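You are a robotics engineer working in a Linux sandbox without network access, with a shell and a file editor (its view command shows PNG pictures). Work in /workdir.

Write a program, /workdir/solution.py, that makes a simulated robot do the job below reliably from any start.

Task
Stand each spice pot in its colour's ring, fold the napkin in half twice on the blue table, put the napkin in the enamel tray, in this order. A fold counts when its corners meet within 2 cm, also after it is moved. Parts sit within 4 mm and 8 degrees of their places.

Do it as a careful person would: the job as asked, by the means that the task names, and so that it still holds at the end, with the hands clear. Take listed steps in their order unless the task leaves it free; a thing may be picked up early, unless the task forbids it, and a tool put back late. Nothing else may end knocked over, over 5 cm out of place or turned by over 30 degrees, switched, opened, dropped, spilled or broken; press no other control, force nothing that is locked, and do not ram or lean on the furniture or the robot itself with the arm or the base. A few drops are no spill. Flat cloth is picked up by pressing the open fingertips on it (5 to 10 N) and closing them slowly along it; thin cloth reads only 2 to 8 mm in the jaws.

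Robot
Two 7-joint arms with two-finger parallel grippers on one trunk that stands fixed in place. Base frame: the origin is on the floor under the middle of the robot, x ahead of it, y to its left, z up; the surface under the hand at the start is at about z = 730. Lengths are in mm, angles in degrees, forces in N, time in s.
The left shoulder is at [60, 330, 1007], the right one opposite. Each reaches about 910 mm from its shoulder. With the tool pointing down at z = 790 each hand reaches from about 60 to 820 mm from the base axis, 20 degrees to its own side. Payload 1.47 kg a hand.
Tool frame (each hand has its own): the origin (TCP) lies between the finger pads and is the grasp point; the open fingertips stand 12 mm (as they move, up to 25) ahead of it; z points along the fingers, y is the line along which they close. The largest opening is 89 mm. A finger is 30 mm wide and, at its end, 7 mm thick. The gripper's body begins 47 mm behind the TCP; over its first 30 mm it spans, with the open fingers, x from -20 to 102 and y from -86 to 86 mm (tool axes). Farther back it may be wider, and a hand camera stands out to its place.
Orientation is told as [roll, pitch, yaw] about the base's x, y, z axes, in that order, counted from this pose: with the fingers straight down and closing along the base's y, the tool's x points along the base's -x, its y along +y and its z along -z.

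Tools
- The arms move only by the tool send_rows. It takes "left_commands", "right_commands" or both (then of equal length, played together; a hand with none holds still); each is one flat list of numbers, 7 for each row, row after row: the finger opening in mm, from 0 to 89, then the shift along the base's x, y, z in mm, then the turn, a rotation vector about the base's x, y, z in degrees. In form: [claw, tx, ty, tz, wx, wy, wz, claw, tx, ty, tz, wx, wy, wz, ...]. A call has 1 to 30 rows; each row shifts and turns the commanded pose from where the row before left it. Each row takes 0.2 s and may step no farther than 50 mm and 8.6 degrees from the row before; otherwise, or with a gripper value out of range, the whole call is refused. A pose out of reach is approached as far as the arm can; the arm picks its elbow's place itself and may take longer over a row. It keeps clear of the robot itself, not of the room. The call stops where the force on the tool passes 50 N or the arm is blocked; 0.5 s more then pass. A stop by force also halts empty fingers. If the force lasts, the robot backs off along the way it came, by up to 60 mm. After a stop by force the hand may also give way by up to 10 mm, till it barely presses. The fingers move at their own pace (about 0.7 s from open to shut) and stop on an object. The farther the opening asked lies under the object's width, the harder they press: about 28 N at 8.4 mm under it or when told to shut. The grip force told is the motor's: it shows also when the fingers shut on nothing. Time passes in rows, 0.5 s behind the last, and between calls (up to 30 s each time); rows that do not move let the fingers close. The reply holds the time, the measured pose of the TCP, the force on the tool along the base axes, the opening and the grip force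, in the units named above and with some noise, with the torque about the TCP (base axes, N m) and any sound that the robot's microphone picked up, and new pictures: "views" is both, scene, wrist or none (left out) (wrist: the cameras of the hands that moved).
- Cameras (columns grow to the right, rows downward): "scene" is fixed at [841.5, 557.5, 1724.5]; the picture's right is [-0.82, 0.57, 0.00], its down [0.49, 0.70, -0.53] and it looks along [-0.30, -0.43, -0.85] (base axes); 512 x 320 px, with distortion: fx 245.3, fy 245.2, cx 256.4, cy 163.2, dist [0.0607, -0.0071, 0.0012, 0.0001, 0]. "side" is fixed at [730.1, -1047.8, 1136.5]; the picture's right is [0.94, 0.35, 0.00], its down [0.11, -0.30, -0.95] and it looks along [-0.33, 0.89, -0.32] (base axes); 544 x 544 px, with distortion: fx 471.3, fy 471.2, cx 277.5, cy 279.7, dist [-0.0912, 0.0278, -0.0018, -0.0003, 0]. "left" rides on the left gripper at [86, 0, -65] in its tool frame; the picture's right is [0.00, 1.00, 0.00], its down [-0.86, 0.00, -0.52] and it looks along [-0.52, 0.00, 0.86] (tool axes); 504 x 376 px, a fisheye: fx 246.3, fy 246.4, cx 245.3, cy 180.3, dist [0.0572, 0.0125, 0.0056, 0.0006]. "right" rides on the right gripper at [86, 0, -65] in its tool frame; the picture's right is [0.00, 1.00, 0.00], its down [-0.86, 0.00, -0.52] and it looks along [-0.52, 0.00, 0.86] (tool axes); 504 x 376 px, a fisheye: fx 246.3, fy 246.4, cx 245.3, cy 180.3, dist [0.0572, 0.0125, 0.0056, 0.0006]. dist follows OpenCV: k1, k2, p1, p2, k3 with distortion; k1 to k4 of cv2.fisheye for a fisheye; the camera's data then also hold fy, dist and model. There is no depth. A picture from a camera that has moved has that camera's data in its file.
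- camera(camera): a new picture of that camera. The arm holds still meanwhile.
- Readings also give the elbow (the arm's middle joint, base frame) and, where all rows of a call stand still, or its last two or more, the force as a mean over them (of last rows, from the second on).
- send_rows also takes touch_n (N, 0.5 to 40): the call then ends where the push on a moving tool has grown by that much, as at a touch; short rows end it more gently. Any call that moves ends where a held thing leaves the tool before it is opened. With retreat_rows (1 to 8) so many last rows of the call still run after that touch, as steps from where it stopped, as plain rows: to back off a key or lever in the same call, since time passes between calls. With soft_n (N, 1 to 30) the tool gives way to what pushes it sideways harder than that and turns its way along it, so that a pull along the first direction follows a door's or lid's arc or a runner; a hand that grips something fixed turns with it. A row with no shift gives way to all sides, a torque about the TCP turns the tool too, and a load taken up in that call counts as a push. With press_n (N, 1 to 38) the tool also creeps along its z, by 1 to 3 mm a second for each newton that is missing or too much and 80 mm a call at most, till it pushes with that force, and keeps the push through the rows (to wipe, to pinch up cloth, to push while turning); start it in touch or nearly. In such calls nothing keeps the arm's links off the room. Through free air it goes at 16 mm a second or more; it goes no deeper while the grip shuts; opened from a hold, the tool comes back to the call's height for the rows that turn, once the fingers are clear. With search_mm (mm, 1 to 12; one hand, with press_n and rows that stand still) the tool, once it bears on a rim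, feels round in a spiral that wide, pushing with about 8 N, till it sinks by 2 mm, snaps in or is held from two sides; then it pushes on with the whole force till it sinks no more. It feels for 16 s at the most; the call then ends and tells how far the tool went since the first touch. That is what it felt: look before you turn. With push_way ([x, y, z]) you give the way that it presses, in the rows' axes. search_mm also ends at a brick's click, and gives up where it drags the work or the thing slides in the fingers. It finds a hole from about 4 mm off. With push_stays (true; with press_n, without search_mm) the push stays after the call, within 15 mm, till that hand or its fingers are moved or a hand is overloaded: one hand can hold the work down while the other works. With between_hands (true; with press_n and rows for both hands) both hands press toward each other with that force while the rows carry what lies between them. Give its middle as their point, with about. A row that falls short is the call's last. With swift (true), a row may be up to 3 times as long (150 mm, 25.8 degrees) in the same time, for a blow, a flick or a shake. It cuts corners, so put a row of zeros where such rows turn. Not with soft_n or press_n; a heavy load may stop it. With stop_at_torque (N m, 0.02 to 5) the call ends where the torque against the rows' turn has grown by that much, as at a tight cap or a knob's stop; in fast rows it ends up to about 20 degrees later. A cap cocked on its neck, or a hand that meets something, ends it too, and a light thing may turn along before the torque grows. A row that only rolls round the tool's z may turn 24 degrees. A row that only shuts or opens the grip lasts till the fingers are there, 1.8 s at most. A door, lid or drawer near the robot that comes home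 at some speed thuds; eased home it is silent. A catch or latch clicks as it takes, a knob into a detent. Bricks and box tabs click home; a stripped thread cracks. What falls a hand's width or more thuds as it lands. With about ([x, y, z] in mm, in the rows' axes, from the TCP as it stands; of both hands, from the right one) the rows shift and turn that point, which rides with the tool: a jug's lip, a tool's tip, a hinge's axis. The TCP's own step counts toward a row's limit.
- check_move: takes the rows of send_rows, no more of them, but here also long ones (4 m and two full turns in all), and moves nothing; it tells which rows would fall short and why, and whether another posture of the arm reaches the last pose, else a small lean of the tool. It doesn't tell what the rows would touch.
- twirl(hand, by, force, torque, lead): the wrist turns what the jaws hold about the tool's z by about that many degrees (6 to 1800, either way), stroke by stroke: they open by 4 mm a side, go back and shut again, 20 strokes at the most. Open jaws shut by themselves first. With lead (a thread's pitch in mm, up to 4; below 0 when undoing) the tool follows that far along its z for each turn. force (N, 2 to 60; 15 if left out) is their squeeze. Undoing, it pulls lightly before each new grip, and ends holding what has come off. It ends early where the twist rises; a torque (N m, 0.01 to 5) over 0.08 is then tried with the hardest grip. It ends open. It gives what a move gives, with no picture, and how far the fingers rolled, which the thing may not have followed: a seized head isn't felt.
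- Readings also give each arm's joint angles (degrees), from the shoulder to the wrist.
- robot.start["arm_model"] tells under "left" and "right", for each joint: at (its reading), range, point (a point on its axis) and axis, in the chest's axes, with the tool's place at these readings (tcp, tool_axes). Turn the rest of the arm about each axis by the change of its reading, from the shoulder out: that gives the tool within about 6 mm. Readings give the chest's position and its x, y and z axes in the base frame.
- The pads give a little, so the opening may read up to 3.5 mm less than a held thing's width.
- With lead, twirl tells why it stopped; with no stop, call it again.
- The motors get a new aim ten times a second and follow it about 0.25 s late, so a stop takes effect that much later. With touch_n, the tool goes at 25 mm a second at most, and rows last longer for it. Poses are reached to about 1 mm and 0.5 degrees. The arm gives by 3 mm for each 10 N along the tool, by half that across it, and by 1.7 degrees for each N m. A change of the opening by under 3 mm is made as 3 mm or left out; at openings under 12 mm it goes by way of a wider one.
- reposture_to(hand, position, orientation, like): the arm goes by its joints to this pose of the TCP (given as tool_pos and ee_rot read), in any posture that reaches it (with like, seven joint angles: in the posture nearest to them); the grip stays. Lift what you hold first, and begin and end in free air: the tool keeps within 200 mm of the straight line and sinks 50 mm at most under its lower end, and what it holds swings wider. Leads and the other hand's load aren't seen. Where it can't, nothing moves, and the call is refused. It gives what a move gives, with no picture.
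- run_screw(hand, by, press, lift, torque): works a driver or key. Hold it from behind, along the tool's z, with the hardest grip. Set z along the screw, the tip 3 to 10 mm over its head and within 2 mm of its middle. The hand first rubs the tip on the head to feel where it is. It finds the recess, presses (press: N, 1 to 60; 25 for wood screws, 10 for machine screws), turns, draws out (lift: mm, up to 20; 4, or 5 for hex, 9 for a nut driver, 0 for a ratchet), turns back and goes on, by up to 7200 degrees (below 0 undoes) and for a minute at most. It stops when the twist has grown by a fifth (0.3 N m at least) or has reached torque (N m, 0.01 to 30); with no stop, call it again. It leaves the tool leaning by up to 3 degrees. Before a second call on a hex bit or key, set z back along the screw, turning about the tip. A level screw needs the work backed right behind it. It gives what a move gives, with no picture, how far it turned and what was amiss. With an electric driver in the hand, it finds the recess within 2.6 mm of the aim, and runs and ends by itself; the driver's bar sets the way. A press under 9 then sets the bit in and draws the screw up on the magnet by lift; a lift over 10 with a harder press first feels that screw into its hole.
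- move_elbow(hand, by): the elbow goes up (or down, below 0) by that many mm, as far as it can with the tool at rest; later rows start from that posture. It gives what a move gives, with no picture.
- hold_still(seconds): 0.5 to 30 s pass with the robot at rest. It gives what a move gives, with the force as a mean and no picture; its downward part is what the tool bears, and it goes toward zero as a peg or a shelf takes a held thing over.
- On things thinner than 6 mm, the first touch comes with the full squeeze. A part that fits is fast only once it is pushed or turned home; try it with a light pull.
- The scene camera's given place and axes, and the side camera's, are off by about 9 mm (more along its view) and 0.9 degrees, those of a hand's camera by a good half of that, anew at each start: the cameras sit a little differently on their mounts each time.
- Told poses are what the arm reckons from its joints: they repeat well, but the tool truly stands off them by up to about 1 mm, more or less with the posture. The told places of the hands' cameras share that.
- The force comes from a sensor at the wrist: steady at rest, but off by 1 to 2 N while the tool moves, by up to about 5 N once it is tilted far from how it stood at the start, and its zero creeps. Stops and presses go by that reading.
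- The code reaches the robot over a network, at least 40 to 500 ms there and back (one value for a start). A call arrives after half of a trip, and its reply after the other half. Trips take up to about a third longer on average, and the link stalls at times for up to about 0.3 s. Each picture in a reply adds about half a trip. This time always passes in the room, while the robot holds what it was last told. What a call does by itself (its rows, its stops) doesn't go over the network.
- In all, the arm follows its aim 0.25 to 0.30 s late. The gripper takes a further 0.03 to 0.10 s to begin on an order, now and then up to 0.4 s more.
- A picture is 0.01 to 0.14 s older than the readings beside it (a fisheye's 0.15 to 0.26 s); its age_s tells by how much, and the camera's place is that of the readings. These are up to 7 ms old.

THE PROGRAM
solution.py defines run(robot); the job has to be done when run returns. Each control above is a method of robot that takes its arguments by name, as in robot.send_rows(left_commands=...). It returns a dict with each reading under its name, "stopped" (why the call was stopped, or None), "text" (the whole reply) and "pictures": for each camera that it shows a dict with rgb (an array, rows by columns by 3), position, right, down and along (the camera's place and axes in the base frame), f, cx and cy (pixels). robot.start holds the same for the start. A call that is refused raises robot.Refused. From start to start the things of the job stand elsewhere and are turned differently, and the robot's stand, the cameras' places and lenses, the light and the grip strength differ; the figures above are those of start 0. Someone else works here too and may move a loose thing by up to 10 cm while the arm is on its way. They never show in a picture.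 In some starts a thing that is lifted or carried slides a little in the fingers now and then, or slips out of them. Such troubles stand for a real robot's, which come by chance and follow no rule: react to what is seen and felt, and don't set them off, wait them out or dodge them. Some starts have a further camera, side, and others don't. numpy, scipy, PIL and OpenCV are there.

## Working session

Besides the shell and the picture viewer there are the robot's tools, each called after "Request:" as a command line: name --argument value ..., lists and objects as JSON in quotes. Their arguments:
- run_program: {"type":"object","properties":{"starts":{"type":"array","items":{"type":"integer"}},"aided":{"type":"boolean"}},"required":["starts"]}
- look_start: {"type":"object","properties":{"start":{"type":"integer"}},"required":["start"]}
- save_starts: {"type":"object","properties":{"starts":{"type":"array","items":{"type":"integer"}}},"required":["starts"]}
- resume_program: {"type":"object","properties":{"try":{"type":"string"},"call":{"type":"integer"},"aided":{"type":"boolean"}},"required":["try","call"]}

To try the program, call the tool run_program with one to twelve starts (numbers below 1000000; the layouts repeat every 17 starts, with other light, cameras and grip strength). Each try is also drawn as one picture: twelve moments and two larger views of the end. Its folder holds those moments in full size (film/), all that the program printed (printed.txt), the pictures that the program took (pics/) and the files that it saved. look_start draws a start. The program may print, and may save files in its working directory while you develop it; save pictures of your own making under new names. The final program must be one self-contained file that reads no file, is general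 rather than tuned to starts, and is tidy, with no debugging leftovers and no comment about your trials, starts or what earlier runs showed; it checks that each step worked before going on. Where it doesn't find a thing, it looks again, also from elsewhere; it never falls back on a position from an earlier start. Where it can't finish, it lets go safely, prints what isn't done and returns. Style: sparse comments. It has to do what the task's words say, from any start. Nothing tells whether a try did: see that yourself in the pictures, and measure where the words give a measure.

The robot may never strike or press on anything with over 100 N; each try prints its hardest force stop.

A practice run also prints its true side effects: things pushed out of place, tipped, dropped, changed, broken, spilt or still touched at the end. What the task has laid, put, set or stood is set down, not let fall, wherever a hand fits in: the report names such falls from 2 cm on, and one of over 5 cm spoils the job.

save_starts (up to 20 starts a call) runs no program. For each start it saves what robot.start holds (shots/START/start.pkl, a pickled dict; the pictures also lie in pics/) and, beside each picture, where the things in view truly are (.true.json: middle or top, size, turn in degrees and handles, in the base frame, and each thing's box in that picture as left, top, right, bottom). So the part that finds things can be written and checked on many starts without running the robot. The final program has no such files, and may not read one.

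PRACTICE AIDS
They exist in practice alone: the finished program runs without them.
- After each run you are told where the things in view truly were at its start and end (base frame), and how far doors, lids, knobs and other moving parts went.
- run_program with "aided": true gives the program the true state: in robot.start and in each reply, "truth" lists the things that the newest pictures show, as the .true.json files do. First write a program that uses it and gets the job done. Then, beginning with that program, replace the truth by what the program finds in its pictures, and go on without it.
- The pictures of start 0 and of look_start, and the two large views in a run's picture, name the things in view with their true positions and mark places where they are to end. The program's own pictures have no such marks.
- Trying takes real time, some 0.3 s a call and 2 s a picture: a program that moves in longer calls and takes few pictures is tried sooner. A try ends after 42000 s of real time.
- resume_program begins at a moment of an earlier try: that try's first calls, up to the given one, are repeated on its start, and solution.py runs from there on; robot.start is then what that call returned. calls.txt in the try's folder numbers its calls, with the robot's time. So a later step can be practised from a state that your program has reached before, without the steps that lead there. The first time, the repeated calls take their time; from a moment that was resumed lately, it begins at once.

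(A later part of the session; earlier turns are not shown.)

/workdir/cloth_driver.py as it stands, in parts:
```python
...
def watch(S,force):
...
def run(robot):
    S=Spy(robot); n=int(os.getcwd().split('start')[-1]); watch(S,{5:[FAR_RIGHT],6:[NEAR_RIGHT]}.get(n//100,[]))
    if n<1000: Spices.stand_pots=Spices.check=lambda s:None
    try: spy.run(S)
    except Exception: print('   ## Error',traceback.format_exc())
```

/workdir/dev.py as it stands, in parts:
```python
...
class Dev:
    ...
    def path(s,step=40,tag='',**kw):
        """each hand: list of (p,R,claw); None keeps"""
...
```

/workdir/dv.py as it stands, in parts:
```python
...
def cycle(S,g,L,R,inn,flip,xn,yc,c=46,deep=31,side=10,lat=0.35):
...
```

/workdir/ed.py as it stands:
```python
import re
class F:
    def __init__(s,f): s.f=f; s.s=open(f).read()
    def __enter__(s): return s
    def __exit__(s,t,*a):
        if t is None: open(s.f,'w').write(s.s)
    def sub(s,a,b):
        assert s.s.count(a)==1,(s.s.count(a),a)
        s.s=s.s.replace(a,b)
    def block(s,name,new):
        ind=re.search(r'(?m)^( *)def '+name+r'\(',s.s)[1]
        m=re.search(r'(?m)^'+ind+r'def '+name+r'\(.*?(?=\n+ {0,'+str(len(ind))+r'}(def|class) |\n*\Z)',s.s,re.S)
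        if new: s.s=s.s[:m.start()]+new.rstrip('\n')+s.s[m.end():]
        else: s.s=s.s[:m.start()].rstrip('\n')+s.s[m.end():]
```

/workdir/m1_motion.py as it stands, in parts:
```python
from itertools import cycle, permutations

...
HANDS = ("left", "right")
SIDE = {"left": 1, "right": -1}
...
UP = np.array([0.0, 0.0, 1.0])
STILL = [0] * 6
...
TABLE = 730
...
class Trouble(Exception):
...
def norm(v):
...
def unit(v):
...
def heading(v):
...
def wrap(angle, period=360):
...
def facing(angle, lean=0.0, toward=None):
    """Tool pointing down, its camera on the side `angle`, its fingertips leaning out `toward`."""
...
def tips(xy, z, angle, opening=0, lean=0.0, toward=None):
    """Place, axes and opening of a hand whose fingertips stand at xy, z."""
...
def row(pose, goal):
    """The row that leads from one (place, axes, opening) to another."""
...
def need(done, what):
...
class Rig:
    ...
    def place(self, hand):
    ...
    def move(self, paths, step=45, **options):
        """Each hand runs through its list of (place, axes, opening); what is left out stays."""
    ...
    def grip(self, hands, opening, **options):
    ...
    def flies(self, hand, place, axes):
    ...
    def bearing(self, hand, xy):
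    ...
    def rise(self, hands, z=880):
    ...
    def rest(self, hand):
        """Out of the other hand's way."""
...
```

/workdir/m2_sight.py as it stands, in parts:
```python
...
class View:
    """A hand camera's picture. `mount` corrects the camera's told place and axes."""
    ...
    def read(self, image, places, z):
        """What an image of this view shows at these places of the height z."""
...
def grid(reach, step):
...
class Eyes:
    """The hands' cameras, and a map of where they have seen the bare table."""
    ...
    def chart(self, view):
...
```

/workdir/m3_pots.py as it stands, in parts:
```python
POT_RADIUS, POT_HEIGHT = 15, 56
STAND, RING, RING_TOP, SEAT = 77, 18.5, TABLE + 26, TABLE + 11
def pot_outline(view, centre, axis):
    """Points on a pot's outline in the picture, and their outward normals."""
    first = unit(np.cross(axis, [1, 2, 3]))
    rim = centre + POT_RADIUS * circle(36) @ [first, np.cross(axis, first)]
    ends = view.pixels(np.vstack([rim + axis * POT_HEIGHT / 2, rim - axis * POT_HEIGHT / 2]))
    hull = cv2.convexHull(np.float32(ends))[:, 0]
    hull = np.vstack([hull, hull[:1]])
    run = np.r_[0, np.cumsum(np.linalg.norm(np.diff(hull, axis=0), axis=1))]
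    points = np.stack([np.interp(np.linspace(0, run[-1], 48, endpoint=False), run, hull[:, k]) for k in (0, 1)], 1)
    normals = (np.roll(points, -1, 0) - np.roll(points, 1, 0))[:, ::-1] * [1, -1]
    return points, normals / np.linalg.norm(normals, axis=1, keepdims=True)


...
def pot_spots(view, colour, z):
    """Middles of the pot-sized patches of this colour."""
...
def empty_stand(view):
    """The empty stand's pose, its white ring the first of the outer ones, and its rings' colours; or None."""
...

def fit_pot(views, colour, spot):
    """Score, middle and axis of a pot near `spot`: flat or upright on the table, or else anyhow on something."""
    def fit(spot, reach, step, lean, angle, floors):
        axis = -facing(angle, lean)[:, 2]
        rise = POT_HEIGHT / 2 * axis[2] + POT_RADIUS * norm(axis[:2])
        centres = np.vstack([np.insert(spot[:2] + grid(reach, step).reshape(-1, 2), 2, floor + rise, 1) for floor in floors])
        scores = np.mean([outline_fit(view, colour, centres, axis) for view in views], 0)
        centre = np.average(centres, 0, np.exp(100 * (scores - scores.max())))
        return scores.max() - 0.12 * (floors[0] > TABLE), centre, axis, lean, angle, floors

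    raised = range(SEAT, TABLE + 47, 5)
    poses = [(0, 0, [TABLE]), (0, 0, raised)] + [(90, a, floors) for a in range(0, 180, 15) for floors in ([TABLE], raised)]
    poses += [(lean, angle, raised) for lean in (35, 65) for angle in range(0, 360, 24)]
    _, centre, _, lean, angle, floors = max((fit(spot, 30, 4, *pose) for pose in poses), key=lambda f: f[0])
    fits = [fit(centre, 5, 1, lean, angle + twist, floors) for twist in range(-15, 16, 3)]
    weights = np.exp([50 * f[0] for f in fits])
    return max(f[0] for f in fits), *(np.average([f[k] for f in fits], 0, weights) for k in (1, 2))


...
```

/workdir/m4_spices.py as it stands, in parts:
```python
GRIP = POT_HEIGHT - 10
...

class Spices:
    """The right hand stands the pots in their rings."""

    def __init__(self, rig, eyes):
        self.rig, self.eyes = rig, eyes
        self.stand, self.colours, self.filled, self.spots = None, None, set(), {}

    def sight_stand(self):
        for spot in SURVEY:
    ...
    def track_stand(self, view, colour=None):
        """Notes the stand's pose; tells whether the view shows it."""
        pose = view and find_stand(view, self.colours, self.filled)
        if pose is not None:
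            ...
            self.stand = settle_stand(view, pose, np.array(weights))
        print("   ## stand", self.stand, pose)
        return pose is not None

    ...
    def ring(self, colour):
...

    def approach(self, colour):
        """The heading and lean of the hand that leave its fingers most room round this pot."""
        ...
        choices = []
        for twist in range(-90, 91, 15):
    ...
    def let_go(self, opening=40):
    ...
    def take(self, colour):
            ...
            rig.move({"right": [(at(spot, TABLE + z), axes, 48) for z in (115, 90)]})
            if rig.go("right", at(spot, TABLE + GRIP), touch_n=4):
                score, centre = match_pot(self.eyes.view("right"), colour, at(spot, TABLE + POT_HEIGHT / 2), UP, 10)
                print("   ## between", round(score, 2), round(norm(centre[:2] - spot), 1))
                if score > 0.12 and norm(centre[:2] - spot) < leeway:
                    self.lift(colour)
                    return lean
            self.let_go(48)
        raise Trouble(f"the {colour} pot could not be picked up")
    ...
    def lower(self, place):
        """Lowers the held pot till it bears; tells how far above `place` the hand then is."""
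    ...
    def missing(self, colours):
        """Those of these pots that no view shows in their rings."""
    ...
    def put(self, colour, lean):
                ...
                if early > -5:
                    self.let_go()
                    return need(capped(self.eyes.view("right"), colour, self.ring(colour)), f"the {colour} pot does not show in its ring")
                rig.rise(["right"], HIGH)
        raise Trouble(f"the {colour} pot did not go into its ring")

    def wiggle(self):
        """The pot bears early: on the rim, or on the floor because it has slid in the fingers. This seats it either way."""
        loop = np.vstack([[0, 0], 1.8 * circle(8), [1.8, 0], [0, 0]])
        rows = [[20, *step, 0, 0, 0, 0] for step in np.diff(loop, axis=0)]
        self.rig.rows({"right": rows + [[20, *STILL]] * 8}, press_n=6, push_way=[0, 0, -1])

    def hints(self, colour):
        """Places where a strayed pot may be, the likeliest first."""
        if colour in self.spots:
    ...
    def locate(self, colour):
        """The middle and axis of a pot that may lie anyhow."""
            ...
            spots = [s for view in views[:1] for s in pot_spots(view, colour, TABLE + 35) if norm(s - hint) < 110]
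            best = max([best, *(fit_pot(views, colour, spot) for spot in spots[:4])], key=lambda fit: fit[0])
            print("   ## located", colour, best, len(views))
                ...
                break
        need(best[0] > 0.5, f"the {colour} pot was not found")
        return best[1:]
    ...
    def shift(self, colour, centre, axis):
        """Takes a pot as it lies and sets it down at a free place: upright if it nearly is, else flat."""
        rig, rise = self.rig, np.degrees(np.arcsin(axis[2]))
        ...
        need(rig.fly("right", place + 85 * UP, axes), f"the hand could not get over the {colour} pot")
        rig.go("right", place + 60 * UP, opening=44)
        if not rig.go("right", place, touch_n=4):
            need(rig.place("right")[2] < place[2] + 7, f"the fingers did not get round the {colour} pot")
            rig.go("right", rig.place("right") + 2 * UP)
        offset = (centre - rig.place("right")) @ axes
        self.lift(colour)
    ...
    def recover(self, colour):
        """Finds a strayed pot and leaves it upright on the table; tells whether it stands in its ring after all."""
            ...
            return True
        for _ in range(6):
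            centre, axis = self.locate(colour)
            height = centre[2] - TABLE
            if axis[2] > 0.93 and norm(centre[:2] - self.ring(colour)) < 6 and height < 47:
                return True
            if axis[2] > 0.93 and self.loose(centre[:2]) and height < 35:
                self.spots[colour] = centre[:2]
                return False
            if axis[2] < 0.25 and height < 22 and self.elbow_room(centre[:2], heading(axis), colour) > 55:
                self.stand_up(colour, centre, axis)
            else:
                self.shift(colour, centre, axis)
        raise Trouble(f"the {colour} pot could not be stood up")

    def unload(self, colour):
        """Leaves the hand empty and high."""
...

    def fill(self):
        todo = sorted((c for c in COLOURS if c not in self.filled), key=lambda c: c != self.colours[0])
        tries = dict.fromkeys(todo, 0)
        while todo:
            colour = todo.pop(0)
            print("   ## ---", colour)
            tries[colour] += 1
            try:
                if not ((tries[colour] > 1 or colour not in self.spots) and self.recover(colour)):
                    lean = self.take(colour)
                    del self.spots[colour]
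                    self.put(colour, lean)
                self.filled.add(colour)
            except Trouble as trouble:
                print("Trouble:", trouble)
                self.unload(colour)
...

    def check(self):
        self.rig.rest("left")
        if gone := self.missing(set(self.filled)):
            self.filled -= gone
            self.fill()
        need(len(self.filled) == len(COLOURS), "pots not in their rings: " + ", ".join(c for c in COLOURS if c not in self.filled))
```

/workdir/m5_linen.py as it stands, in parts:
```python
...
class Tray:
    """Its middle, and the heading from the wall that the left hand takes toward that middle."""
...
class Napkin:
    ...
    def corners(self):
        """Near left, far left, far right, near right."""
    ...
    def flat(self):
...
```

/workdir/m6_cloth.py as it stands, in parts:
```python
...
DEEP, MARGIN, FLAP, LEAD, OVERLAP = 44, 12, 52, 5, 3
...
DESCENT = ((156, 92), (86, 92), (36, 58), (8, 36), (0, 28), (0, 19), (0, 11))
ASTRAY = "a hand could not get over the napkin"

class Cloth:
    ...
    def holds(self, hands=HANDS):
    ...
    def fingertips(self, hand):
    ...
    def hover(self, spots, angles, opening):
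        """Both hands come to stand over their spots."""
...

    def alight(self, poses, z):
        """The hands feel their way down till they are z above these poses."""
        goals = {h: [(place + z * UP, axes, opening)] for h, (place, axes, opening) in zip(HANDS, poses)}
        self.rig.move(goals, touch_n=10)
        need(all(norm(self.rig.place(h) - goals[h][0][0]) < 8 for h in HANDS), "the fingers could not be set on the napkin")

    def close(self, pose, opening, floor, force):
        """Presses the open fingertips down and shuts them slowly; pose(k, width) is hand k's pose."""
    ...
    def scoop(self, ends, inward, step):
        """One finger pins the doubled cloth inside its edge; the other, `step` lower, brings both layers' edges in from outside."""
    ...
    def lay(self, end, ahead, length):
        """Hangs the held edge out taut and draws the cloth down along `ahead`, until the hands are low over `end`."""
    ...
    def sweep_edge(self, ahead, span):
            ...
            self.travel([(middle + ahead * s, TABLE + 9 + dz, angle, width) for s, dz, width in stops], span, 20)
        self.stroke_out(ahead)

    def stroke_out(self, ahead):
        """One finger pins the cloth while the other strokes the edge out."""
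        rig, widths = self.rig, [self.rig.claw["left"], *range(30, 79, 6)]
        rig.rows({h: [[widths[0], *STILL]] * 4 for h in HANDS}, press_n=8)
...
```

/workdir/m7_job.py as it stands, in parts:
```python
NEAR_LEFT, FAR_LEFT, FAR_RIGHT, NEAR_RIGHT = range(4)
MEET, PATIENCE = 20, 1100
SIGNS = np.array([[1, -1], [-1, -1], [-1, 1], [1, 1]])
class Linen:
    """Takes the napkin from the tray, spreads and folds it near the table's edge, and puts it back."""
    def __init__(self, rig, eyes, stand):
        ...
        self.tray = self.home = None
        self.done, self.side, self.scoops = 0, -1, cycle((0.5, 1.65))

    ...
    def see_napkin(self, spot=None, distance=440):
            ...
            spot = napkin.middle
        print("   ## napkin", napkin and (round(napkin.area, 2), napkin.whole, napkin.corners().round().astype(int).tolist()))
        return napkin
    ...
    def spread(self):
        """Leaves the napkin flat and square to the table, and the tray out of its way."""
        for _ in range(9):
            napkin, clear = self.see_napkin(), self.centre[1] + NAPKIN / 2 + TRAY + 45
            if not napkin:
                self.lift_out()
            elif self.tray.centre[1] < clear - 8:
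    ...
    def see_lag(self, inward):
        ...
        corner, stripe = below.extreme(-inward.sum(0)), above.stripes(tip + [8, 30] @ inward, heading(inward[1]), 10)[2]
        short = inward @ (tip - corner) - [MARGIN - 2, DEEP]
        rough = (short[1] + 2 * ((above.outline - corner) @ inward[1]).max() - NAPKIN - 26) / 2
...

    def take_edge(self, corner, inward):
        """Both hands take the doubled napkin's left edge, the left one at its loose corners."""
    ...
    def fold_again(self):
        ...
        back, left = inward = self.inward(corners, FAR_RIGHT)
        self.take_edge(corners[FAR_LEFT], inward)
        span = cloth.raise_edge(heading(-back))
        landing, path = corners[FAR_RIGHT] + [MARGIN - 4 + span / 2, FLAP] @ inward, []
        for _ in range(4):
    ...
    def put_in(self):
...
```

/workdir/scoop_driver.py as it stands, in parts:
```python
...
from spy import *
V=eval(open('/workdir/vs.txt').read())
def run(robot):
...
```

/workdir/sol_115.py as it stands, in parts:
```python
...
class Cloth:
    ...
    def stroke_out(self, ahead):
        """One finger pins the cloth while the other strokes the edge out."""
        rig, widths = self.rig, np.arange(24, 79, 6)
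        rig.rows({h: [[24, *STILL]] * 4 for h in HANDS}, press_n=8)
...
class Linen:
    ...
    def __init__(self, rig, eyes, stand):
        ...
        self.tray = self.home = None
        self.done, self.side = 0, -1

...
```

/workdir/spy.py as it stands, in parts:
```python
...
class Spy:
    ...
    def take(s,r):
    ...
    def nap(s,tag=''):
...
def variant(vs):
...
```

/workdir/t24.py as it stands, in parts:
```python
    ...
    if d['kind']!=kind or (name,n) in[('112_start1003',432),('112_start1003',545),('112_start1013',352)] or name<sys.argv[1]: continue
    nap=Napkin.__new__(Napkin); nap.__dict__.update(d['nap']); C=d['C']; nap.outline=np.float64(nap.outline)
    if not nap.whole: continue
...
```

```bash
cd /workdir && mkdir -p bak140 && cp m[0-9]_*.py bak140/ && cat > e1.py <<'E'
from ed import F
with F('m1_motion.py') as f:
    f.sub("from itertools import cycle, permutations","from functools import partial\nfrom itertools import permutations")
with F('m6_cloth.py') as f:
    f.block('alight','''    def alight(self, poses, z):
        """The hands feel their way down till they are z above their poses."""
        goals = {h: [(place + z * UP, axes, opening)] for h, (place, axes, opening) in zip(HANDS, poses)}
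        self.rig.move(goals, touch_n=10)
        need(all(norm(self.rig.place(h) - goals[h][0][0]) < 8 for h in goals), "the fingers could not be set on the napkin")
''')
    f.block('close','''    def close(self, pose, opening, floor, force, hands=HANDS):
        """Presses the open fingertips down and shuts them slowly; pose(k, width) is hand k's pose."""
        rig = self.rig
        self.alight([pose(k, opening) for k in range(len(hands))], floor + 3)
        rig.rows({h: [[opening, *STILL]] * 4 for h in hands}, press_n=force)
        widths = np.linspace(opening, 16, int(round((opening - 16) / 6)) + 1)
        rows = {h: [] for h in hands}
        for k, hand in enumerate(hands):
            rows[hand] += [row(pose(k, wide), pose(k, narrow)) for wide, narrow in zip(widths, widths[1:])]
            drift = (pose(k, 10)[0] - pose(k, 16)[0]) * [1, 1, 0]
            rows[hand] += [[0, *drift, 0, 0, 0]] * 2 + [[0, *STILL]] * 6
        rig.rows(rows, press_n=force)
        rig.rows({h: [[0, 0, 0, 1.8, 0, 0, 0]] * 4 + [[0, *STILL]] * 3 for h in hands})  # the fingers jam while they bear
        need(self.holds(), "a pinch caught no cloth")
''')
    f.block('scoop','''    def scoop(self, ends, inward, caught):
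        """One finger pins the doubled cloth inside its edge; the other, a step lower, brings both layers' edges in from outside."""
        along = unit(ends[0] - ends[1])
        pins = [end - SIDE[h] * MARGIN * along + DEEP * inward for h, end in zip(HANDS, ends)]
        angles, opening = [heading(along), heading(-along)], DEEP + 11

        def pose(k, width, step=0, z=0):
            lean = np.degrees(np.arcsin(step / (max(width, 16) + 7)))
            return tips(pins[k] - inward * width / 2, z + step / 2, angles[k], width, lean, heading(inward))

        self.hover([p - inward * opening / 2 for p in pins], angles, opening)
        for step, hands in SCOOPS:
            self.close(partial(pose, step=step), opening, TABLE + 1, 9, hands)
            if caught():
                return
            self.rig.move({"left": [pose(0, width, z=TABLE + 7) for width in np.linspace(13, opening, 7)]})
        raise Trouble("the fingers caught only the upper layer")
''')
    f.sub('ASTRAY = ','SCOOPS = ((0.5, HANDS), (2, ["left"]), (3.5, ["left"]), (5, ["left"]))\nASTRAY = ')
    f.sub('''        self.stroke_out(ahead)
''','''        self.stroke_out(ahead)
''')
    f.sub('[self.rig.claw["left"], *range(30, 79, 6)]','range(24, 79, 6)')
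with F('m7_job.py') as f:
    f.sub("self.done, self.side, self.scoops = 0, -1, cycle((0.5, 1.65))","self.done, self.side = 0, -1")
    f.block('take_edge','''    def edge_caught(self, inward):
        """Whether the table is bare beside the left fingers, where the edge lay."""
        view = self.eyes.view("left")
        beside = view.read(view.tint, self.cloth.fingertips("left") + (grid(4, 1) + [4, 20]) @ inward, TABLE + 1)
        print("   ## beside", np.median(beside[..., 0] - beside[..., 1]))
        return np.median(beside[..., 0] - beside[..., 1]) < 0.2
''')
    f.sub("self.take_edge(corners[FAR_LEFT], inward)","cloth.scoop(corners[FAR_LEFT] + np.outer([0, 166], back), -left, partial(self.edge_caught, inward))")
    f.sub("MEET, PATIENCE = 20, 1100","MEET = 20 + 6  # the task's measure and the sight's own error\nPATIENCE = 1100")
    f.sub("[MARGIN - 2, DEEP]","[MARGIN, DEEP]")
    f.sub("MARGIN - 4 + span / 2","MARGIN - 2 + span / 2")
E
python3 e1.py; grep -n "parting" runs/140_start*/log.txt runs/129_start*/log.txt | wc -l; grep -A3 -E "## quarter" runs/140_start2009/log.txt runs/129_start742/log.txt| grep -E "parting|offs" | cut -c1-160; grep -E "## (hems|plan|cal|tray \[)" runs/140_start1031/log.txt | head -12; head -5 runs/140_start1031/calls.txt; sed -n 286,290p runs/140_start1031/calls.txt | cut -c1-200
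```

```text
107
runs/140_start2009/log.txt-   ## parting [15.8 18.8] 6
runs/140_start2009/log.txt-   ## offs quartered #737 [[4, -3, 11], [5, -7, 1], [-2, -10, 0]] max 14
runs/140_start2009/log.txt-   ## offs quartered #879 [[-7, 7, -3], [-15, 24, -5], [-14, 3, 4]] max 29
runs/140_start2009/log.txt-   ## parting [3.9 3.5] 0
runs/140_start2009/log.txt-   ## offs quartered #1159 [[18, -16, 11], [1, -5, 2], [10, -12, 1]] max 26
runs/140_start2009/log.txt-   ## parting [11.3 -1.6] 0
runs/140_start2009/log.txt-   ## offs quartered #1189 [[6, -15, 11], [8, 6, 1], [-7, -3, 1]] max 23
runs/129_start742/log.txt-   ## parting [ 0.  19.4] 2
runs/129_start742/log.txt-   ## offs quartered #162 [[6, 18, 4], [-1, -8, 1], [0, -5, 1]] max 27
runs/129_start742/log.txt-   ## parting [13.5  1.4] 0
runs/129_start742/log.txt-   ## offs quartered #192 [[7, -1, 2], [-9, 4, 1], [-5, 1, 0]] max 17
   ## cal 6 [ 3.   1.4  3.3  0.1 -0.4  0.2] [ 594.7 -375.3  270.2] 0.31719956219478596
   ## cal 4 [-1.1  1.2 -7.3 -0.3  1.   0.3] 0.690807547667347
   ## tray [529.8 263.1] -103.92243332489166
   ## plan 260 585 [455.  35.]
   ## tray [528.8 264.3] -103.66102685928541
   ## tray [399.6 384. ] -179.7891430535804
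   ## hems [ 7.3 -6.8]
   ## tray [399.4 382.9] -179.71098118879567
   ## tray [528.2 265.2] -103.60088275176645
1 5.2 s reposture_to
2 9.3 s reposture_to
3 9.5 s camera
4 12.6 s reposture_to
5 12.8 s camera
286 515.5 s reposture_to
287 520.7 s reposture_to
288 523.6 s send_rows
289 529.4 s send_rows
290 530.9 s send_rows
```

```bash
cd /workdir && cat > e2.py <<'E'
from ed import F
with F('m3_pots.py') as f:
    f.sub('def fit_pot(views, colour, spot):','def fit_pot(views, colour, spot, stand):')
    f.sub('''        centre = np.average(centres, 0, np.exp(100 * (scores - scores.max())))
        return scores.max() - 0.12 * (floors[0] > TABLE), centre, axis, lean, angle, floors
''','''        centre = np.average(centres, 0, np.exp(100 * (scores - scores.max())))
        unlikely = (floors[0] > TABLE) != (norm(centre[:2] - stand) < STAND)
        return scores.max() - 0.12 * unlikely, centre, axis, lean, angle, floors
''')
    f.sub('''    fits = [fit(centre, 5, 1, lean, angle + twist, floors) for twist in range(-15, 16, 3)]
''','''    leans = range(lean - 15, lean + 16, 10) if lean % 90 else [lean]
    fits = [fit(centre, 5, 1, lean, angle + twist, floors) for lean in leans for twist in range(-15, 16, 3)]
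''')
E
python3 e2.py; cat > t42.py <<'E'
from spy import *
import pickle,re,time
def load(run):
    L=open(f'runs/{run}/log.txt').read(); mount=np.array(re.search(r'## cal \d \[(.*?)\]',L)[1].split(),float)
    D={}
    for f in sorted(glob.glob(f'runs/{run}/shot*.pkl')):
        d=pickle.load(open(f,'rb')); D[d['n']]=d
    return mount,D
if __name__=='__main__':
    mount,D=load('140_start2009')
    for ns in [(373,377),(410,414),(447,451),(342,346,348),(342,348),(342,346)]:
        views=[View(D[n]['pics']['right'],mount,88) for n in ns]; stand=np.array([390.2,-181.2])
        t=time.time()
        for s in pot_spots(views[0],'blue',TABLE+35)[:4]:
            if norm(s-stand)<110: r=fit_pot(views,'blue',s,stand); print(ns,round(r[0],2),r[1],np.round(r[2],2).tolist(),round(time.time()-t,1))
    print([ (k,v) for k,v in D[377]['truth'].items() if 'cumin' in k.lower() or 'blue' in k.lower()])
E
python3 t42.py
```

```text
(373, 377) 0.51 [ 376.6 -199.8  796. ] [0.1, 0.67, 0.72] 1.8
(373, 377) 0.52 [ 384.7 -227.2  783.3] [0.54, -0.84, 0.0] 2.9
(410, 414) 0.5 [ 370.4 -198.4  790.7] [-0.25, 0.8, 0.5] 1.7
(410, 414) 0.53 [ 385.5 -227.6  782.1] [0.57, -0.82, 0.0] 2.9
(447, 451) 0.5 [ 383.4 -197.8  792.4] [0.42, 0.74, 0.48] 1.8
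(447, 451) 0.53 [ 385.  -228.   781.7] [0.57, -0.82, 0.0] 3.0
(342, 346, 348) 0.56 [ 377.4 -204.5  799.7] [0.07, 0.48, 0.87] 2.7
(342, 348) 0.58 [ 378.2 -203.2  799.5] [0.08, 0.52, 0.84] 1.8
(342, 346) 0.66 [ 380.9 -226.1  775.2] [-0.05, 0.62, 0.78] 1.8
[('cumin pot', {'name': 'cumin pot', 'centre': [380.0, -224.0, 772.0], 'size': [30.0, 30.0, 56.0], 'yaw': 74.0, 'tilt': 46, 'foot_top_z': [738.0, 806.0]}), ('blue table', {'name': 'blue table', 'top': [640.0, 45.0, 730.0], 'size': [1280.0, 860.0], 'yaw': -90.0})]
```

```bash
cd /workdir && cat > e3.py <<'E'
from ed import F
with F('m3_pots.py') as f:
    f.sub('''for view in views], 0)
''','''for view in views], 0)
        scores -= 0.005 * np.maximum(centres[:, 2] - rise - RING_TOP, 0)
''')
with F('m4_spices.py') as f:
    f.sub('''class Spices:''','''def footprint(spot, angle):
    """Where the fingers come down round a pot."""
    return spot + np.array([[x, y] for x in (-15, 0, 15) for y in (-36, -25, 25, 36)]) @ [way(angle), way(angle + 90)]


class Spices:''')
    f.block('approach','''    def approach(self, colour, blocked):
        """The heading and lean of the hand that leave its fingers most room round this pot."""
        spot, out = self.spots[colour], self.rig.bearing("right", self.spots[colour])
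        choices = []
        for angle in out + np.arange(-90, 91, 15):
            room = min(self.room(footprint(spot, angle), colour), 18) - 30 * any(abs(wrap(angle - a, 180)) < 35 for a in blocked)
            choices += [(abs(angle - out) / 30 + lean / 3 - room, angle, lean) for lean in (0, 10, 20, 30, 40)]
        for _, angle, lean in sorted(choices):
            if self.rig.flies("right", at(spot, TABLE + GRIP), facing(angle, lean)):
                return angle, lean
        raise Trouble(f"the {colour} pot is out of reach")
''')
    f.block('room','''    def others(self, colour):
        spots = {**self.spots, **{c: self.ring(c) for c in self.filled}}
        return {c: spot for c, spot in spots.items() if c != colour}

    def clearance(self, places, colour):
        """How far these places are from the other pots."""
        return min([np.linalg.norm(places - spot, axis=-1).min() - POT_RADIUS for spot in self.others(colour).values()], default=100)

    def room(self, places, colour):
        """How far these places are from the other pots and from all large things."""
        return min(self.eyes.room(places, small=70).min(), self.clearance(places, colour))
''')
    f.block('lift','''    def descend(self, place):
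        """The open hand feels its way down; tells whether it got there or nearly."""
        rig = self.rig
        return rig.go("right", place, touch_n=4) or (rig.place("right")[2] < place[2] + 8 and rig.go("right", rig.place("right") + 2 * UP))

    def grasp(self):
        self.rig.grip(["right"], 20)
        return self.holds()

    def lift(self, colour):
        self.filled.discard(colour)
        need(self.rig.rise(["right"], HIGH) and self.holds(), f"the {colour} pot slipped from the fingers")
        self.spots.pop(colour, None)
''')
    f.sub('''        rig = self.rig
        for leeway in (5.5, 7.5, 8.5, 8.5):
            angle, lean = self.approach(colour)
''','''        rig, blocked = self.rig, []
        for leeway in (5.5, 7.5, 8.5, 8.5):
            angle, lean = self.approach(colour, blocked)
''')
    f.sub('''            if rig.go("right", at(spot, TABLE + GRIP), touch_n=4):''','''            if self.descend(at(spot, TABLE + GRIP)):''')
    f.sub('''< leeway:
                    self.lift(colour)
                    return lean
''','''< leeway and self.grasp():
                    self.lift(colour)
                    return lean
            blocked.append(angle)
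''')
    f.sub("fit_pot(views, colour, spot) for","fit_pot(views, colour, spot, self.stand[:2]) for")
    f.sub("need(best[0] > 0.5,","need(best[0] > 0.45,")
    f.sub('''upright if it nearly is, else flat."""''','''upright if it nearly is, else flat. Tells whether it could."""''')
    f.sub('''        rig.go("right", place + 60 * UP, opening=44)
        if not rig.go("right", place, touch_n=4):
            need(rig.place("right")[2] < place[2] + 7, f"the fingers did not get round the {colour} pot")
            rig.go("right", rig.place("right") + 2 * UP)
''','''        opening = 39 if colour in self.filled else 44
        rig.go("right", place + 60 * UP, opening=opening)
        if not (self.descend(place) and self.grasp()):
            self.let_go(70 if rig.place("right")[2] < TABLE + 58 else opening)  # opening wide rolls a lying neighbour away
            return False
''')
    f.sub('''        self.let_go()
        self.spots[colour] = spot
''','''        self.let_go()
        self.spots[colour] = spot
        return True

    def make_way(self, colour):
        """Takes away one of the pots that hem a strayed one in."""
        for distance, other, spot in sorted((norm(s - self.spots[colour]), c, s) for c, s in self.others(colour).items()):
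            angle = max(range(0, 180, 10), key=lambda a: self.clearance(footprint(spot, a), other))
            centre = at(spot, (SEAT if other in self.filled else TABLE) + POT_HEIGHT / 2)
            if distance < 62 and self.shift(other, centre, -facing(angle, 0.1)[:, 2]):
                return
        raise Trouble(f"the fingers did not get round the {colour} pot")
''')
    f.sub('''        for _ in range(6):
            centre, axis = self.locate(colour)
            height = centre[2] - TABLE
''','''        for _ in range(9):
            centre, axis = self.locate(colour)
            self.spots[colour], height = centre[:2], centre[2] - TABLE
''')
    f.sub('''                self.spots[colour] = centre[:2]
                return False
''','''                return False
''')
    f.sub('''            else:
                self.shift(colour, centre, axis)
''','''            elif not self.shift(colour, centre, axis):
                self.make_way(colour)
''')
    f.block('fill','''    def fill(self):
        tries = dict.fromkeys([self.colours[0], *COLOURS], 0)
        while todo := [c for c in tries if c not in self.filled and tries[c] < 6]:
            colour = min(todo, key=lambda c: max(tries[c], 2))
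            print("   ## ---", colour)
            tries[colour] += 1
            try:
                if not ((tries[colour] > 1 or colour not in self.spots) and self.recover(colour)):
                    self.put(colour, self.take(colour))
                self.filled.add(colour)
                self.spots.pop(colour, None)
            except Trouble as trouble:
                print("Trouble:", trouble)
                self.unload(colour)
''')
    f.block('check','''    def check(self):
        self.rig.rest("left")
        for rounds_left in (2, 1, 0):
            gone = self.missing(set(self.filled))
            self.filled -= gone
            if not (gone and rounds_left):
                break
            self.fill()
        need(len(self.filled) == len(COLOURS), "pots not in their rings: " + ", ".join(c for c in COLOURS if c not in self.filled))
''')
E
python3 e3.py; cat > res_driver.py <<'E'
import sys,os,re,pickle,traceback; sys.path.insert(0,'/workdir')
import spy
from spy import *
from cloth_driver import watch
def nums(s): return np.array(re.findall(r'-?\d+\.?\d*(?:e-?\d+)?',s),float)
def history(run,call):
    out=[]
    for l in open(f'/workdir/runs/{run}/log.txt'):
        m=re.match(r'(\d+) ',l)
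        if m and int(m[1])>call: break
        out.append(l.replace('np.float64','').replace('np.float32',''))
    return lambda tag:[l.split(tag)[1] for l in out if tag in l]
def run(robot):
    S=Spy(robot); watch(S,[]); g=Rig(S); e=Eyes(g)
    v=variant(eval(open('/workdir/vs.txt').read())); H=history(v['run'],v['call'])
    cal=H('## cal '); e.mount['right'],e.mount['left']=nums(cal[-2])[1:7],nums(cal[-1])[1:7]
    stand=nums(H('## stand ')[-1])[:3] if H('## stand ') else nums(cal[-2])[7:10]
    for k,x in v.items():
        if k.isupper(): setattr(spy,k,x)
    try:
        if 'filled' in v:
            sp=Spices(g,e); sp.stand=stand; sp.filled=set(v['filled']); sp.spots={c:np.array(s,float) for c,s in v.get('spots',{}).items()}
            for f in sorted(glob.glob(f"/workdir/runs/{v['run']}/shot*.pkl"))[:19]:
                d=pickle.load(open(f,'rb'))
                if 'right' not in d['pics'] or d['n']>44: continue
                w=View(d['pics']['right'],e.mount['right'],88)
                if d['n']>31: e.chart(w)
                elif sp.colours is None and (fo:=empty_stand(w)): sp.colours=fo[1]
            sp.fill(); sp.check(); print('   ## all in'); return
        L=Linen(g,e,stand); p=nums(H('## plan ')[-1]); L.edge,L.left,L.centre=p[0],p[1],p[2:]
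        t=nums(H('## tray [')[-1]); L.tray=Tray(t[:2],t[2]); L.hems=10+5*SIGNS*np.sign(nums(H('## hems ')[-1])); L.done=1; L.side=1
        C=nums(H('## napkin ')[-1])[-8:].reshape(4,2)
        class N: corners=lambda s:C
        L.see_half=lambda:N(); L.cloth.hover=lambda *a:None
        ec=L.edge_caught
        def caught(i): r=ec(i); S.nap(); return r
        L.edge_caught=caught
        L.fold_again()
        if v.get('tray'): L.put_in(); L.check()
    except Exception: print('   ## Error',traceback.format_exc())
E
cat > vs.txt <<'E'
[dict(run='140_start1031',call=288),
 dict(run='140_start1029',call=134,filled=['purple','black','blue','green','red'],spots=dict(orange=(587,-542),white=(629,-449),yellow=(505,-425))),
 dict(run='140_start2009',call=340,filled=list(COLOURS))]
E
echo 0 > q.txt; cp res_driver.py solution.py; python3 -c "import res_driver"; python3 t42.py | head -9
```

```text
(373, 377) 0.54 [ 380.1 -224.1  771.5] [-0.13, 0.7, 0.69] 1.4
(373, 377) 0.54 [ 381.4 -226.1  771.7] [-0.24, 0.77, 0.57] 2.6
(410, 414) 0.53 [ 380.8 -224.8  771.9] [-0.15, 0.69, 0.7] 1.3
(410, 414) 0.51 [ 386.  -226.5  779.8] [-0.49, 0.78, 0.34] 2.3
(447, 451) 0.47 [ 381.  -195.4  777.5] [-0.26, -0.86, 0.39] 1.1
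(447, 451) 0.54 [ 382.  -226.9  774.7] [-0.3, 0.79, 0.5] 2.0
(342, 346, 348) 0.58 [ 380.6 -225.3  772.9] [-0.05, 0.61, 0.79] 1.6
(342, 348) 0.61 [ 377.1 -210.7  787.8] [0.22, 0.41, 0.88] 1.2
(342, 346) 0.66 [ 380.9 -226.1  775.2] [-0.05, 0.62, 0.78] 1.4
```

```bash
cd /workdir && python3 - <<'E'
from ed import F
with F('res_driver.py') as f:
    f.sub("v=variant(eval(open('/workdir/vs.txt').read()));","v=variant([v for v in eval(open('/workdir/vs.txt').read()) if v['run'][3:] in os.getcwd()]);")
E
cp res_driver.py solution.py; ls -d runs/139*
```

```text
runs/139_start751
```

Request:
resume_program --try "140_start1031" --call 288 --aided true

```text
start 1031: the program ran to its end; ended at 568 s after 20 calls; force stops 0; side effects: none; picture: runs/141_start1031/film.png
truly, at the start (base frame, mm): spice stand middle [595.0, -375.0, 743.0], turned -90.0 degrees; salt pot middle [752.0, -620.0, 758.0], turned -123.0 degrees; pepper pot middle [365.0, -244.0, 758.0], turned -104.0 degrees; chilli pot middle [606.0, -520.0, 758.0], turned 17.0 degrees; turmeric pot middle [734.0, -553.0, 758.0], turned 53.0 degrees; coriander pot middle [649.0, -611.0, 758.0], turned 162.0 degrees; cumin pot middle [360.0, -448.0, 758.0], turned 61.0 degrees; ginger pot middle [509.0, -485.0, 758.0], turned 86.0 degrees; cloves pot middle [585.0, -646.0, 758.0], turned 98.0 degrees; napkin middle [527.0, 268.0, 749.0], its own corners [[471.0, 377.0, 735.0], [397.0, 182.0, 735.0], [561.0, 140.0, 735.0], [643.0, 345.0, 735.0]], 39% lying open; blue table top [690.0, -55.0, 730.0], turned -90.0 degrees; linen tray top [529.0, 266.0, 734.0], turned -104.0 degrees; enamel tray middle [529.0, 266.0, 742.0], turned -104.0 degrees; folded teal t-shirt middle [828.0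, -362.0, 761.0], turned -89.0 degrees
truly, at the end (base frame, mm): spice stand middle [595.0, -375.0, 743.0], turned -90.0 degrees; salt pot middle [595.0, -429.0, 770.0], turned -100.0 degrees; pepper pot middle [637.0, -409.0, 770.0], turned -68.0 degrees; chilli pot middle [648.0, -363.0, 770.0], turned -41.0 degrees; turmeric pot middle [618.0, -326.0, 770.0], turned 46.0 degrees; coriander pot middle [573.0, -326.0, 770.0], turned -146.0 degrees; cumin pot middle [543.0, -363.0, 770.0], turned 160.0 degrees; ginger pot middle [553.0, -409.0, 770.0], turned 54.0 degrees; cloves pot middle [596.0, -376.0, 770.0], turned 125.0 degrees; napkin middle [396.0, -58.0, 734.0], its own corners [[485.0, -126.0, 733.0], [483.0, -127.0, 733.0], [486.0, -129.0, 731.0], [483.0, -125.0, 731.0]], 26% lying open; blue table top [690.0, -55.0, 730.0], turned -90.0 degrees; linen tray top [400.0, 385.0, 734.0], turned -180.0 degrees
```

Request:
resume_program --try "140_start1029" --call 134 --aided true

```text
start 1029: the program ran to its end; ended at 689 s after 301 calls; force stops 0; side effects: none; picture: runs/142_start1029/film.png
truly, at the start (base frame, mm): spice stand middle [365.0, -83.0, 743.0], turned -75.0 degrees; salt pot middle [629.0, -449.0, 758.0], turned 20.0 degrees; pepper pot middle [495.0, -322.0, 758.0], turned -151.0 degrees; chilli pot middle [564.0, -317.0, 758.0], turned -179.0 degrees; turmeric pot middle [564.0, -450.0, 758.0], turned -147.0 degrees; coriander pot middle [709.0, -468.0, 758.0], turned 117.0 degrees; cumin pot middle [386.0, -358.0, 758.0], turned 105.0 degrees; ginger pot middle [588.0, -542.0, 758.0], turned -155.0 degrees; cloves pot middle [785.0, -541.0, 758.0], turned -26.0 degrees; napkin middle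 [664.0, 390.0, 749.0], its own corners [[614.0, 502.0, 735.0], [529.0, 312.0, 735.0], [691.0, 260.0, 735.0], [785.0, 460.0, 735.0]], 39% lying open; blue table top [640.0, 45.0, 730.0], turned -90.0 degrees; linen tray top [666.0, 388.0, 734.0], turned -107.0 degrees; enamel tray middle [666.0, 388.0, 742.0], turned -107.0 degrees; yellow t-shirt middle [730.0, 53.0, 763.0], its own corners (two of the hem, then the upper outer ends) [[677.0, -26.0, 732.0], [657.0, 149.0, 735.0], [725.0, 120.0, 731.0], [733.0, 31.0, 731.0]], the middle of its top edge [747.0, 117.0, 732.0], 18% lying open
truly, at the end (base frame, mm): spice stand middle [366.0, -83.0, 743.0], turned -76.0 degrees; salt pot middle [378.0, -135.0, 770.0], turned -34.0 degrees; pepper pot middle [415.0, -105.0, 770.0], turned -87.0 degrees; chilli pot middle [414.0, -59.0, 770.0], turned -64.0 degrees; turmeric pot middle [377.0, -30.0, 770.0], turned -14.0 degrees; coriander pot middle [333.0, -42.0, 770.0], turned 174.0 degrees; cumin pot middle [313.0, -85.0, 770.0], turned -154.0 degrees; ginger pot middle [333.0, -127.0, 770.0], turned 128.0 degrees; cloves pot middle [366.0, -83.0, 770.0], turned 28.0 degrees; napkin middle [664.0, 390.0, 749.0], its own corners [[614.0, 502.0, 735.0], [529.0, 312.0, 735.0], [691.0, 260.0, 735.0], [785.0, 460.0, 735.0]], 39% lying open; blue table top [640.0, 45.0, 730.0], turned -90.0 degrees; linen tray top [666.0, 388.0, 734.0], turned -107.0 degrees; yellow t-shirt middle [730.0, 53.0, 763.0], its own corners (two of the hem, then the upper outer ends) [[677.0, -26.0, 732.0], [657.0, 149.0, 735.0], [725.0, 120.0, 731.0], [733.0, 31.0, 731.0]], the middle of its top edge [747.0, 117.0, 732.0], 18% lying open; enamel tray middle [666.0, 388.0, 742.0], turned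 -107.0 degrees
```

```bash
cd /workdir; cat > lg.sh <<'E'
grep -E "${2:-##|Trouble|>|NAP}" runs/$1*/log.txt | sed 's/array//g; s/np.float64//g; s/np.float32//g; s/ q\[[^]]*\] e[-0-9]*//g; s/  */ /g' | grep -vE "## (stand|between|cal)" | cut -c1-${3:-150}
E
chmod +x lg.sh; ./lg.sh 141 "##|NAP|send" 130 | head -30; ./lg.sh 142
```

```text
 ## variant {'run': '140_start1031', 'call': 288}
1 send touch_n=10 10s t529 |l [470 196 756] y-177 F[ 0 1 -1] gap54.8 g0 T[-140 -40 0] |r [328 190 757] y2 F[0 0 0] gap54.8 g0 T[40
2 send press_n=9 6s t531 |l [471 194 752] y-178 F[-2 0 9] gap55.9 g2 T[-310 80 -20] |r [328 191 753] y2 F[-1 -2 9] gap55.9 g2 T[-2
3 send press_n=9 20s t534 |l [472 170 757] y-178 F[-2 3 9] gap4.8 g4 T[-100 80 -20] |r [331 169 756] y3 F[ 0 1 10] gap6.3 g5 T[ 40
4 send 14s t537 |l [470 170 759] y-178 F[-1 1 0] gap1.5 g28 T[-140 -20 0] |r [329 165 757] y3 F[1 1 2] gap5.9 g5 T[10 0 30]
 ## beside -0.02609307
 NAP #5 [[472, 172, 734], [478, 171, 751], [483, -125, 731], [481, -121, 731]] 0.47 752.0 d [18, 296, 4, 293, 297, 292]
6 send 11s t538 |l [471 137 811] y-177 F[ 0 1 -1] gap1.5 g28 T[-140 10 0] |r [330 130 809] y2 F[ 1 -1 -1] gap5.9 g4 T[90 40 20]
7 send 24s t542 |l [472 -76 766] y-173 F[ 0 1 -1] gap1.5 g28 T[-160 40 -20] |r [331 -94 767] y7 F[0 0 3] gap5.9 g4 T[100 70 30]
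 ## lag [ 487.3 -122.7] [13.4 47.1] [ 1.4 -0.6] -3
9 send 8s t544 |l [472 -88 765] y-173 F[0 0 0] gap24.1 g0 T[-80 30 0] |r [ 332 -106 763] y7 F[ 0 0 -1] gap24.4 g0 T[90 50 20]
10 send 11s t548 |l [470 -51 762] y-173 F[0 1 0] gap24.1 g0 T[-100 -20 10] |r [330 -67 762] y7 F[0 0 0] gap24.4 g0 T[10 40 20]
11 send press_n=8 9s t549 |l [471 -52 758] y-173 F[-2 2 8] gap24.4 g0 T[-70 80 -10] |r [331 -67 757] y7 F[-2 -1 9] gap24.4 g0 T[30
12 send press_n=8 30s t554 |l [473 -78 748] y-173 F[0 3 8] gap78.1 g3 T[ 60 10 -50] |r [333 -91 748] y7 F[-1 1 9] gap79.5 g4 T[280
13 send 6s t555 stopped in row 3 (left hand): the held thing left the tool; |l [471 -77 823] y-173 F[0 0 0] gap76.2 g0 T[-80 -20 -
14 send 1s t556 |r [330 -95 880] y7 F[ 0 -1 -1] gap77.7 g0 T[70 80 20]
16 send 2s t563 |l [471 -77 880] y-173 F[ 0 1 -1] gap76.2 g0 T[-150 40 0]
17 send 2s t564 |l [471 -78 880] y-173 F[ 0 1 -1] gap87.7 g0 T[-110 -20 -10]
18 send 1s t565 |l [472 -77 890] y-173 F[ 0 0 -1] gap87.7 g0 T[-70 -20 -10]
 ## napkin ((0.26), np.True_, [[293, 10], [471, 38], [488, -127], [317, -152]])
 NAP #20 [[485, -126, 733], [483, -127, 733], [486, -129, 731], [483, -125, 731]] 0.26 754.0 d [2, 4, 5, 3, 3, 2]
 ## quarter [179.8 166.2 172.3 163. ]
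 ## parting [2.2 6.5] 0
 ## offs quartered #20 [[2, -1, 2], [0, -2, 2], [3, -4, 0]] max 5
 ## variant {'run': '140_start1029', 'call': 134, 'filled': ['purple', 'black', 'blue', 'green', 'red'], 'spots': {'orange': (587, -542), 'white': (62
 ## --- orange
 ## pot orange 0.4 [ 630.1 -481.9 758. ] 0.69 -21.911961085416852 0
Trouble: the orange pot does not stand there
 ## --- orange
 ## located orange ((0.806406), ([ 617.5, -477.6, 745. ]), ([ 0.8, -0.5, -0. ])) 2
 ## located orange ((0.8306427), ([ 619.6, -478.4, 745. ]), ([ 0.9, -0.4, 0. ])) 2
 > heard: thud
Trouble: a pot was lost on its way
 ## --- orange
 ## located orange ((0.7572174), ([ 593.9, -276.2, 745. ]), ([ 0.9, -0.4, 0. ])) 2
 ## located orange ((0.7359848), ([413., 93., 745.]), ([ 0.9, -0.5, 0. ])) 2
 ## ends [((0.14784598), -27.549851291466045, ([412.4, 92.4, 745. ])), ((0.7463583), 152.45014870853396, ([416.6, 92.4, 745. ]))]
 ## located orange ((0.7143631), ([417.8, 83. , 745. ]), ([ 0.9, -0.4, 0. ])) 2
 ## ends [((0.09771461), -24.978328111641215, ([416.1, 82.6, 745. ])), ((0.87243086), 155.02167188835878, ([420.5, 82.7, 745. ]))]
 ## located orange ((0.701355), ([403.1, 89.4, 758. ]), ([0., 0., 1.])) 2
 ## pot orange 0.74 [403. 89.2 758. ] 0.44 50.737633800525124 0
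 > heard: thud
Trouble: a pot was lost on its way
 ## --- white
 ## pot white 0.79 [ 562.7 -197.2 758. ] 0.41 14.999999999999998 0
 ## depth 1.2000000000000455
 ## --- yellow
 ## pot yellow 0.4 [ 511.2 -410.9 758. ] 0.81 -12.043725053593436 0
Trouble: the yellow pot does not stand there
 ## --- yellow
 ## located yellow ((0.80771637), ([ 499.6, -417.2, 745. ]), ([ 0.1, -1. , 0. ])) 2
 ## ends [((0.104132846), -85.8788083780823, ([ 498.9, -417.2, 745. ])), ((0.99209833), 94.12119162191772, ([ 500.1, -418.3, 745. ]))]
 ## located yellow ((0.8043642), ([ 499.2, -401.7, 758. ]), ([0., 0., 1.])) 2
 ## pot yellow 0.76 [ 497.3 -402.4 758. ] 0.42 -9.263691301925778 0
 ## depth 1.3999999999999773
 ## --- orange
 ## located orange ((0.70925677), ([425.6, 59.6, 745. ]), ([ 0.6, -0.8, 0. ])) 2
 ## ends [((0.73366773), -51.783144915477024, ([425.1, 59.6, 745. ])), ((0.11545786), 128.216855084523, ([428.4, 57.7, 745. ]))]
 ## located orange ((0.7041384), ([436.2, 46.5, 758. ]), ([0., 0., 1.])) 2
 ## pot orange 0.73 [436.6 45.7 758. ] 0.48 45.04694850393837 0
 ## depth 1.3999999999999773
 ## all in
```

```bash
cd /workdir && cat > vs.txt <<'E'
[dict(run='140_start1031',call=288,SCOOPS=((-0.6,HANDS),(2,["left"]),(3.5,["left"]))),
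 dict(run='140_start1031',call=288,SCOOPS=((-0.1,HANDS),(2,["left"]),(3.5,["left"]))),
 dict(run='140_start2009',call=340,filled=list(COLOURS))]
E
echo 0 > q.txt
```

```text
(no output)
```

Request:
resume_program --try "140_start1031" --call 288 --aided true

```text
start 1031: the program ran to its end; ended at 567 s after 20 calls; force stops 0; side effects: none; picture: runs/143_start1031/film.png
truly, at the start (base frame, mm): spice stand middle [595.0, -375.0, 743.0], turned -90.0 degrees; salt pot middle [752.0, -620.0, 758.0], turned -123.0 degrees; pepper pot middle [365.0, -244.0, 758.0], turned -104.0 degrees; chilli pot middle [606.0, -520.0, 758.0], turned 17.0 degrees; turmeric pot middle [734.0, -553.0, 758.0], turned 53.0 degrees; coriander pot middle [649.0, -611.0, 758.0], turned 162.0 degrees; cumin pot middle [360.0, -448.0, 758.0], turned 61.0 degrees; ginger pot middle [509.0, -485.0, 758.0], turned 86.0 degrees; cloves pot middle [585.0, -646.0, 758.0], turned 98.0 degrees; napkin middle [527.0, 268.0, 749.0], its own corners [[471.0, 377.0, 735.0], [397.0, 182.0, 735.0], [561.0, 140.0, 735.0], [643.0, 345.0, 735.0]], 39% lying open; blue table top [690.0, -55.0, 730.0], turned -90.0 degrees; linen tray top [529.0, 266.0, 734.0], turned -104.0 degrees; enamel tray middle [529.0, 266.0, 742.0], turned -104.0 degrees; folded teal t-shirt middle [828.0, -362.0, 761.0], turned -89.0 degrees
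truly, at the end (base frame, mm): spice stand middle [595.0, -375.0, 743.0], turned -90.0 degrees; salt pot middle [595.0, -429.0, 770.0], turned -100.0 degrees; pepper pot middle [637.0, -409.0, 770.0], turned -68.0 degrees; chilli pot middle [648.0, -363.0, 770.0], turned -41.0 degrees; turmeric pot middle [618.0, -326.0, 770.0], turned 46.0 degrees; coriander pot middle [573.0, -326.0, 770.0], turned -146.0 degrees; cumin pot middle [543.0, -363.0, 770.0], turned 160.0 degrees; ginger pot middle [553.0, -409.0, 770.0], turned 54.0 degrees; cloves pot middle [596.0, -376.0, 770.0], turned 125.0 degrees; napkin middle [396.0, -59.0, 734.0], its own corners [[456.0, -40.0, 735.0], [484.0, -129.0, 732.0], [487.0, -127.0, 731.0], [484.0, -122.0, 731.0]], 26% lying open; blue table top [690.0, -55.0, 730.0], turned -90.0 degrees; linen tray top [400.0, 385.0, 734.0], turned -180.0 degrees
```

```bash
cd /workdir; ./lg.sh 143 "##|NAP|send" 110 | head -24; ./lg.sh 143 "offs|parting"; python3 jaw.py 4 143:
```

```text
 ## variant {'run': '140_start1031', 'call': 288, 'SCOOPS': ((-0.6, ('left', 'right')), (2, ['left']), (3.5, [
1 send touch_n=10 12s t529 |l [469 196 756] y-178 F[ 0 1 -1] gap54.8 g0 T[-90 -40 -10] |r [328 190 756] y2 F[ 
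2 send press_n=9 6s t531 |l [470 193 752] y-178 F[-1 -1 8] gap55.9 g2 T[-370 10 -30] |r [328 192 753] y2 F[-1 
3 send press_n=9 24s t534 |l [470 169 756] y-178 F[-1 3 7] gap1.9 g5 T[-90 80 -20] |r [331 168 756] y3 F[1 1 9
4 send 17s t537 |l [470 169 761] y-178 F[0 1 0] gap1.9 g4 T[-100 0 -10] |r [329 164 757] y3 F[1 0 2] gap3.7 g2
 ## beside -0.005702369
 NAP #5 [[484, 185, 739], [476, 170, 752], [482, -120, 731], [480, -117, 731]] 0.47 757.0 d [21, 290, 3, 302, 
6 send 11s t538 |l [471 138 810] y-177 F[ 0 1 -1] gap1.9 g5 T[-90 -30 0] |r [330 131 809] y2 F[ 0 0 -1] gap3.7
7 send 27s t542 |l [472 -77 766] y-173 F[0 0 0] gap1.9 g5 T[-40 -30 -10] |r [331 -93 766] y8 F[ 0 0 -1] gap3.7
 ## lag [ 487. -115.4] [13.9 38.9] [ 1.9 -0.9] -11
9 send 9s t544 |l [472 -88 764] y-173 F[0 1 0] gap24.4 g0 T[-100 10 10] |r [ 332 -106 766] y7 F[0 0 0] gap24.1
10 send 16s t547 |l [470 -52 761] y-173 F[0 0 0] gap24.4 g0 T[-40 -30 0] |r [330 -67 761] y6 F[0 0 0] gap24.1 
11 send press_n=8 12s t549 |l [471 -53 758] y-173 F[-1 2 9] gap24.4 g0 T[ 20 160 0] |r [331 -66 757] y6 F[-2 -
12 send press_n=8 37s t553 |l [472 -80 748] y-173 F[-1 2 8] gap78.4 g3 T[-20 70 -30] |r [333 -92 746] y7 F[0 1
13 send 11s t555 stopped in row 3 (left hand): the held thing left the tool; |l [471 -78 822] y-173 F[0 1 0] g
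14 send 2s t556 |r [330 -94 880] y7 F[ 0 0 -1] gap77.0 g0 T[10 50 20]
16 send 1s t562 |l [471 -78 880] y-173 F[ 0 1 -1] gap76.2 g0 T[-110 0 0]
17 send 1s t564 |l [471 -78 880] y-173 F[ 0 1 -1] gap87.7 g0 T[-120 0 0]
18 send 1s t565 |l [471 -78 890] y-173 F[ 0 0 -1] gap87.7 g0 T[-60 10 -10]
 ## napkin ((0.26), np.True_, [[294, 2], [473, 37], [489, -128], [321, -155]])
 NAP #20 [[456, -40, 735], [484, -129, 732], [487, -127, 731], [484, -122, 731]] 0.26 756.0 d [93, 3, 5, 86, 9
 ## quarter [182.8 164.9 170.2 159.3]
 ## parting [-5.7 -9.4] 13
 ## offs quartered #20 [[-28, 82, 4], [0, -7, 1], [3, -5, 0]] max 93
 ## parting [-5.7 -9.4] 13
 ## offs quartered #20 [[-28, 82, 4], [0, -7, 1], [3, -5, 0]] max 93
```

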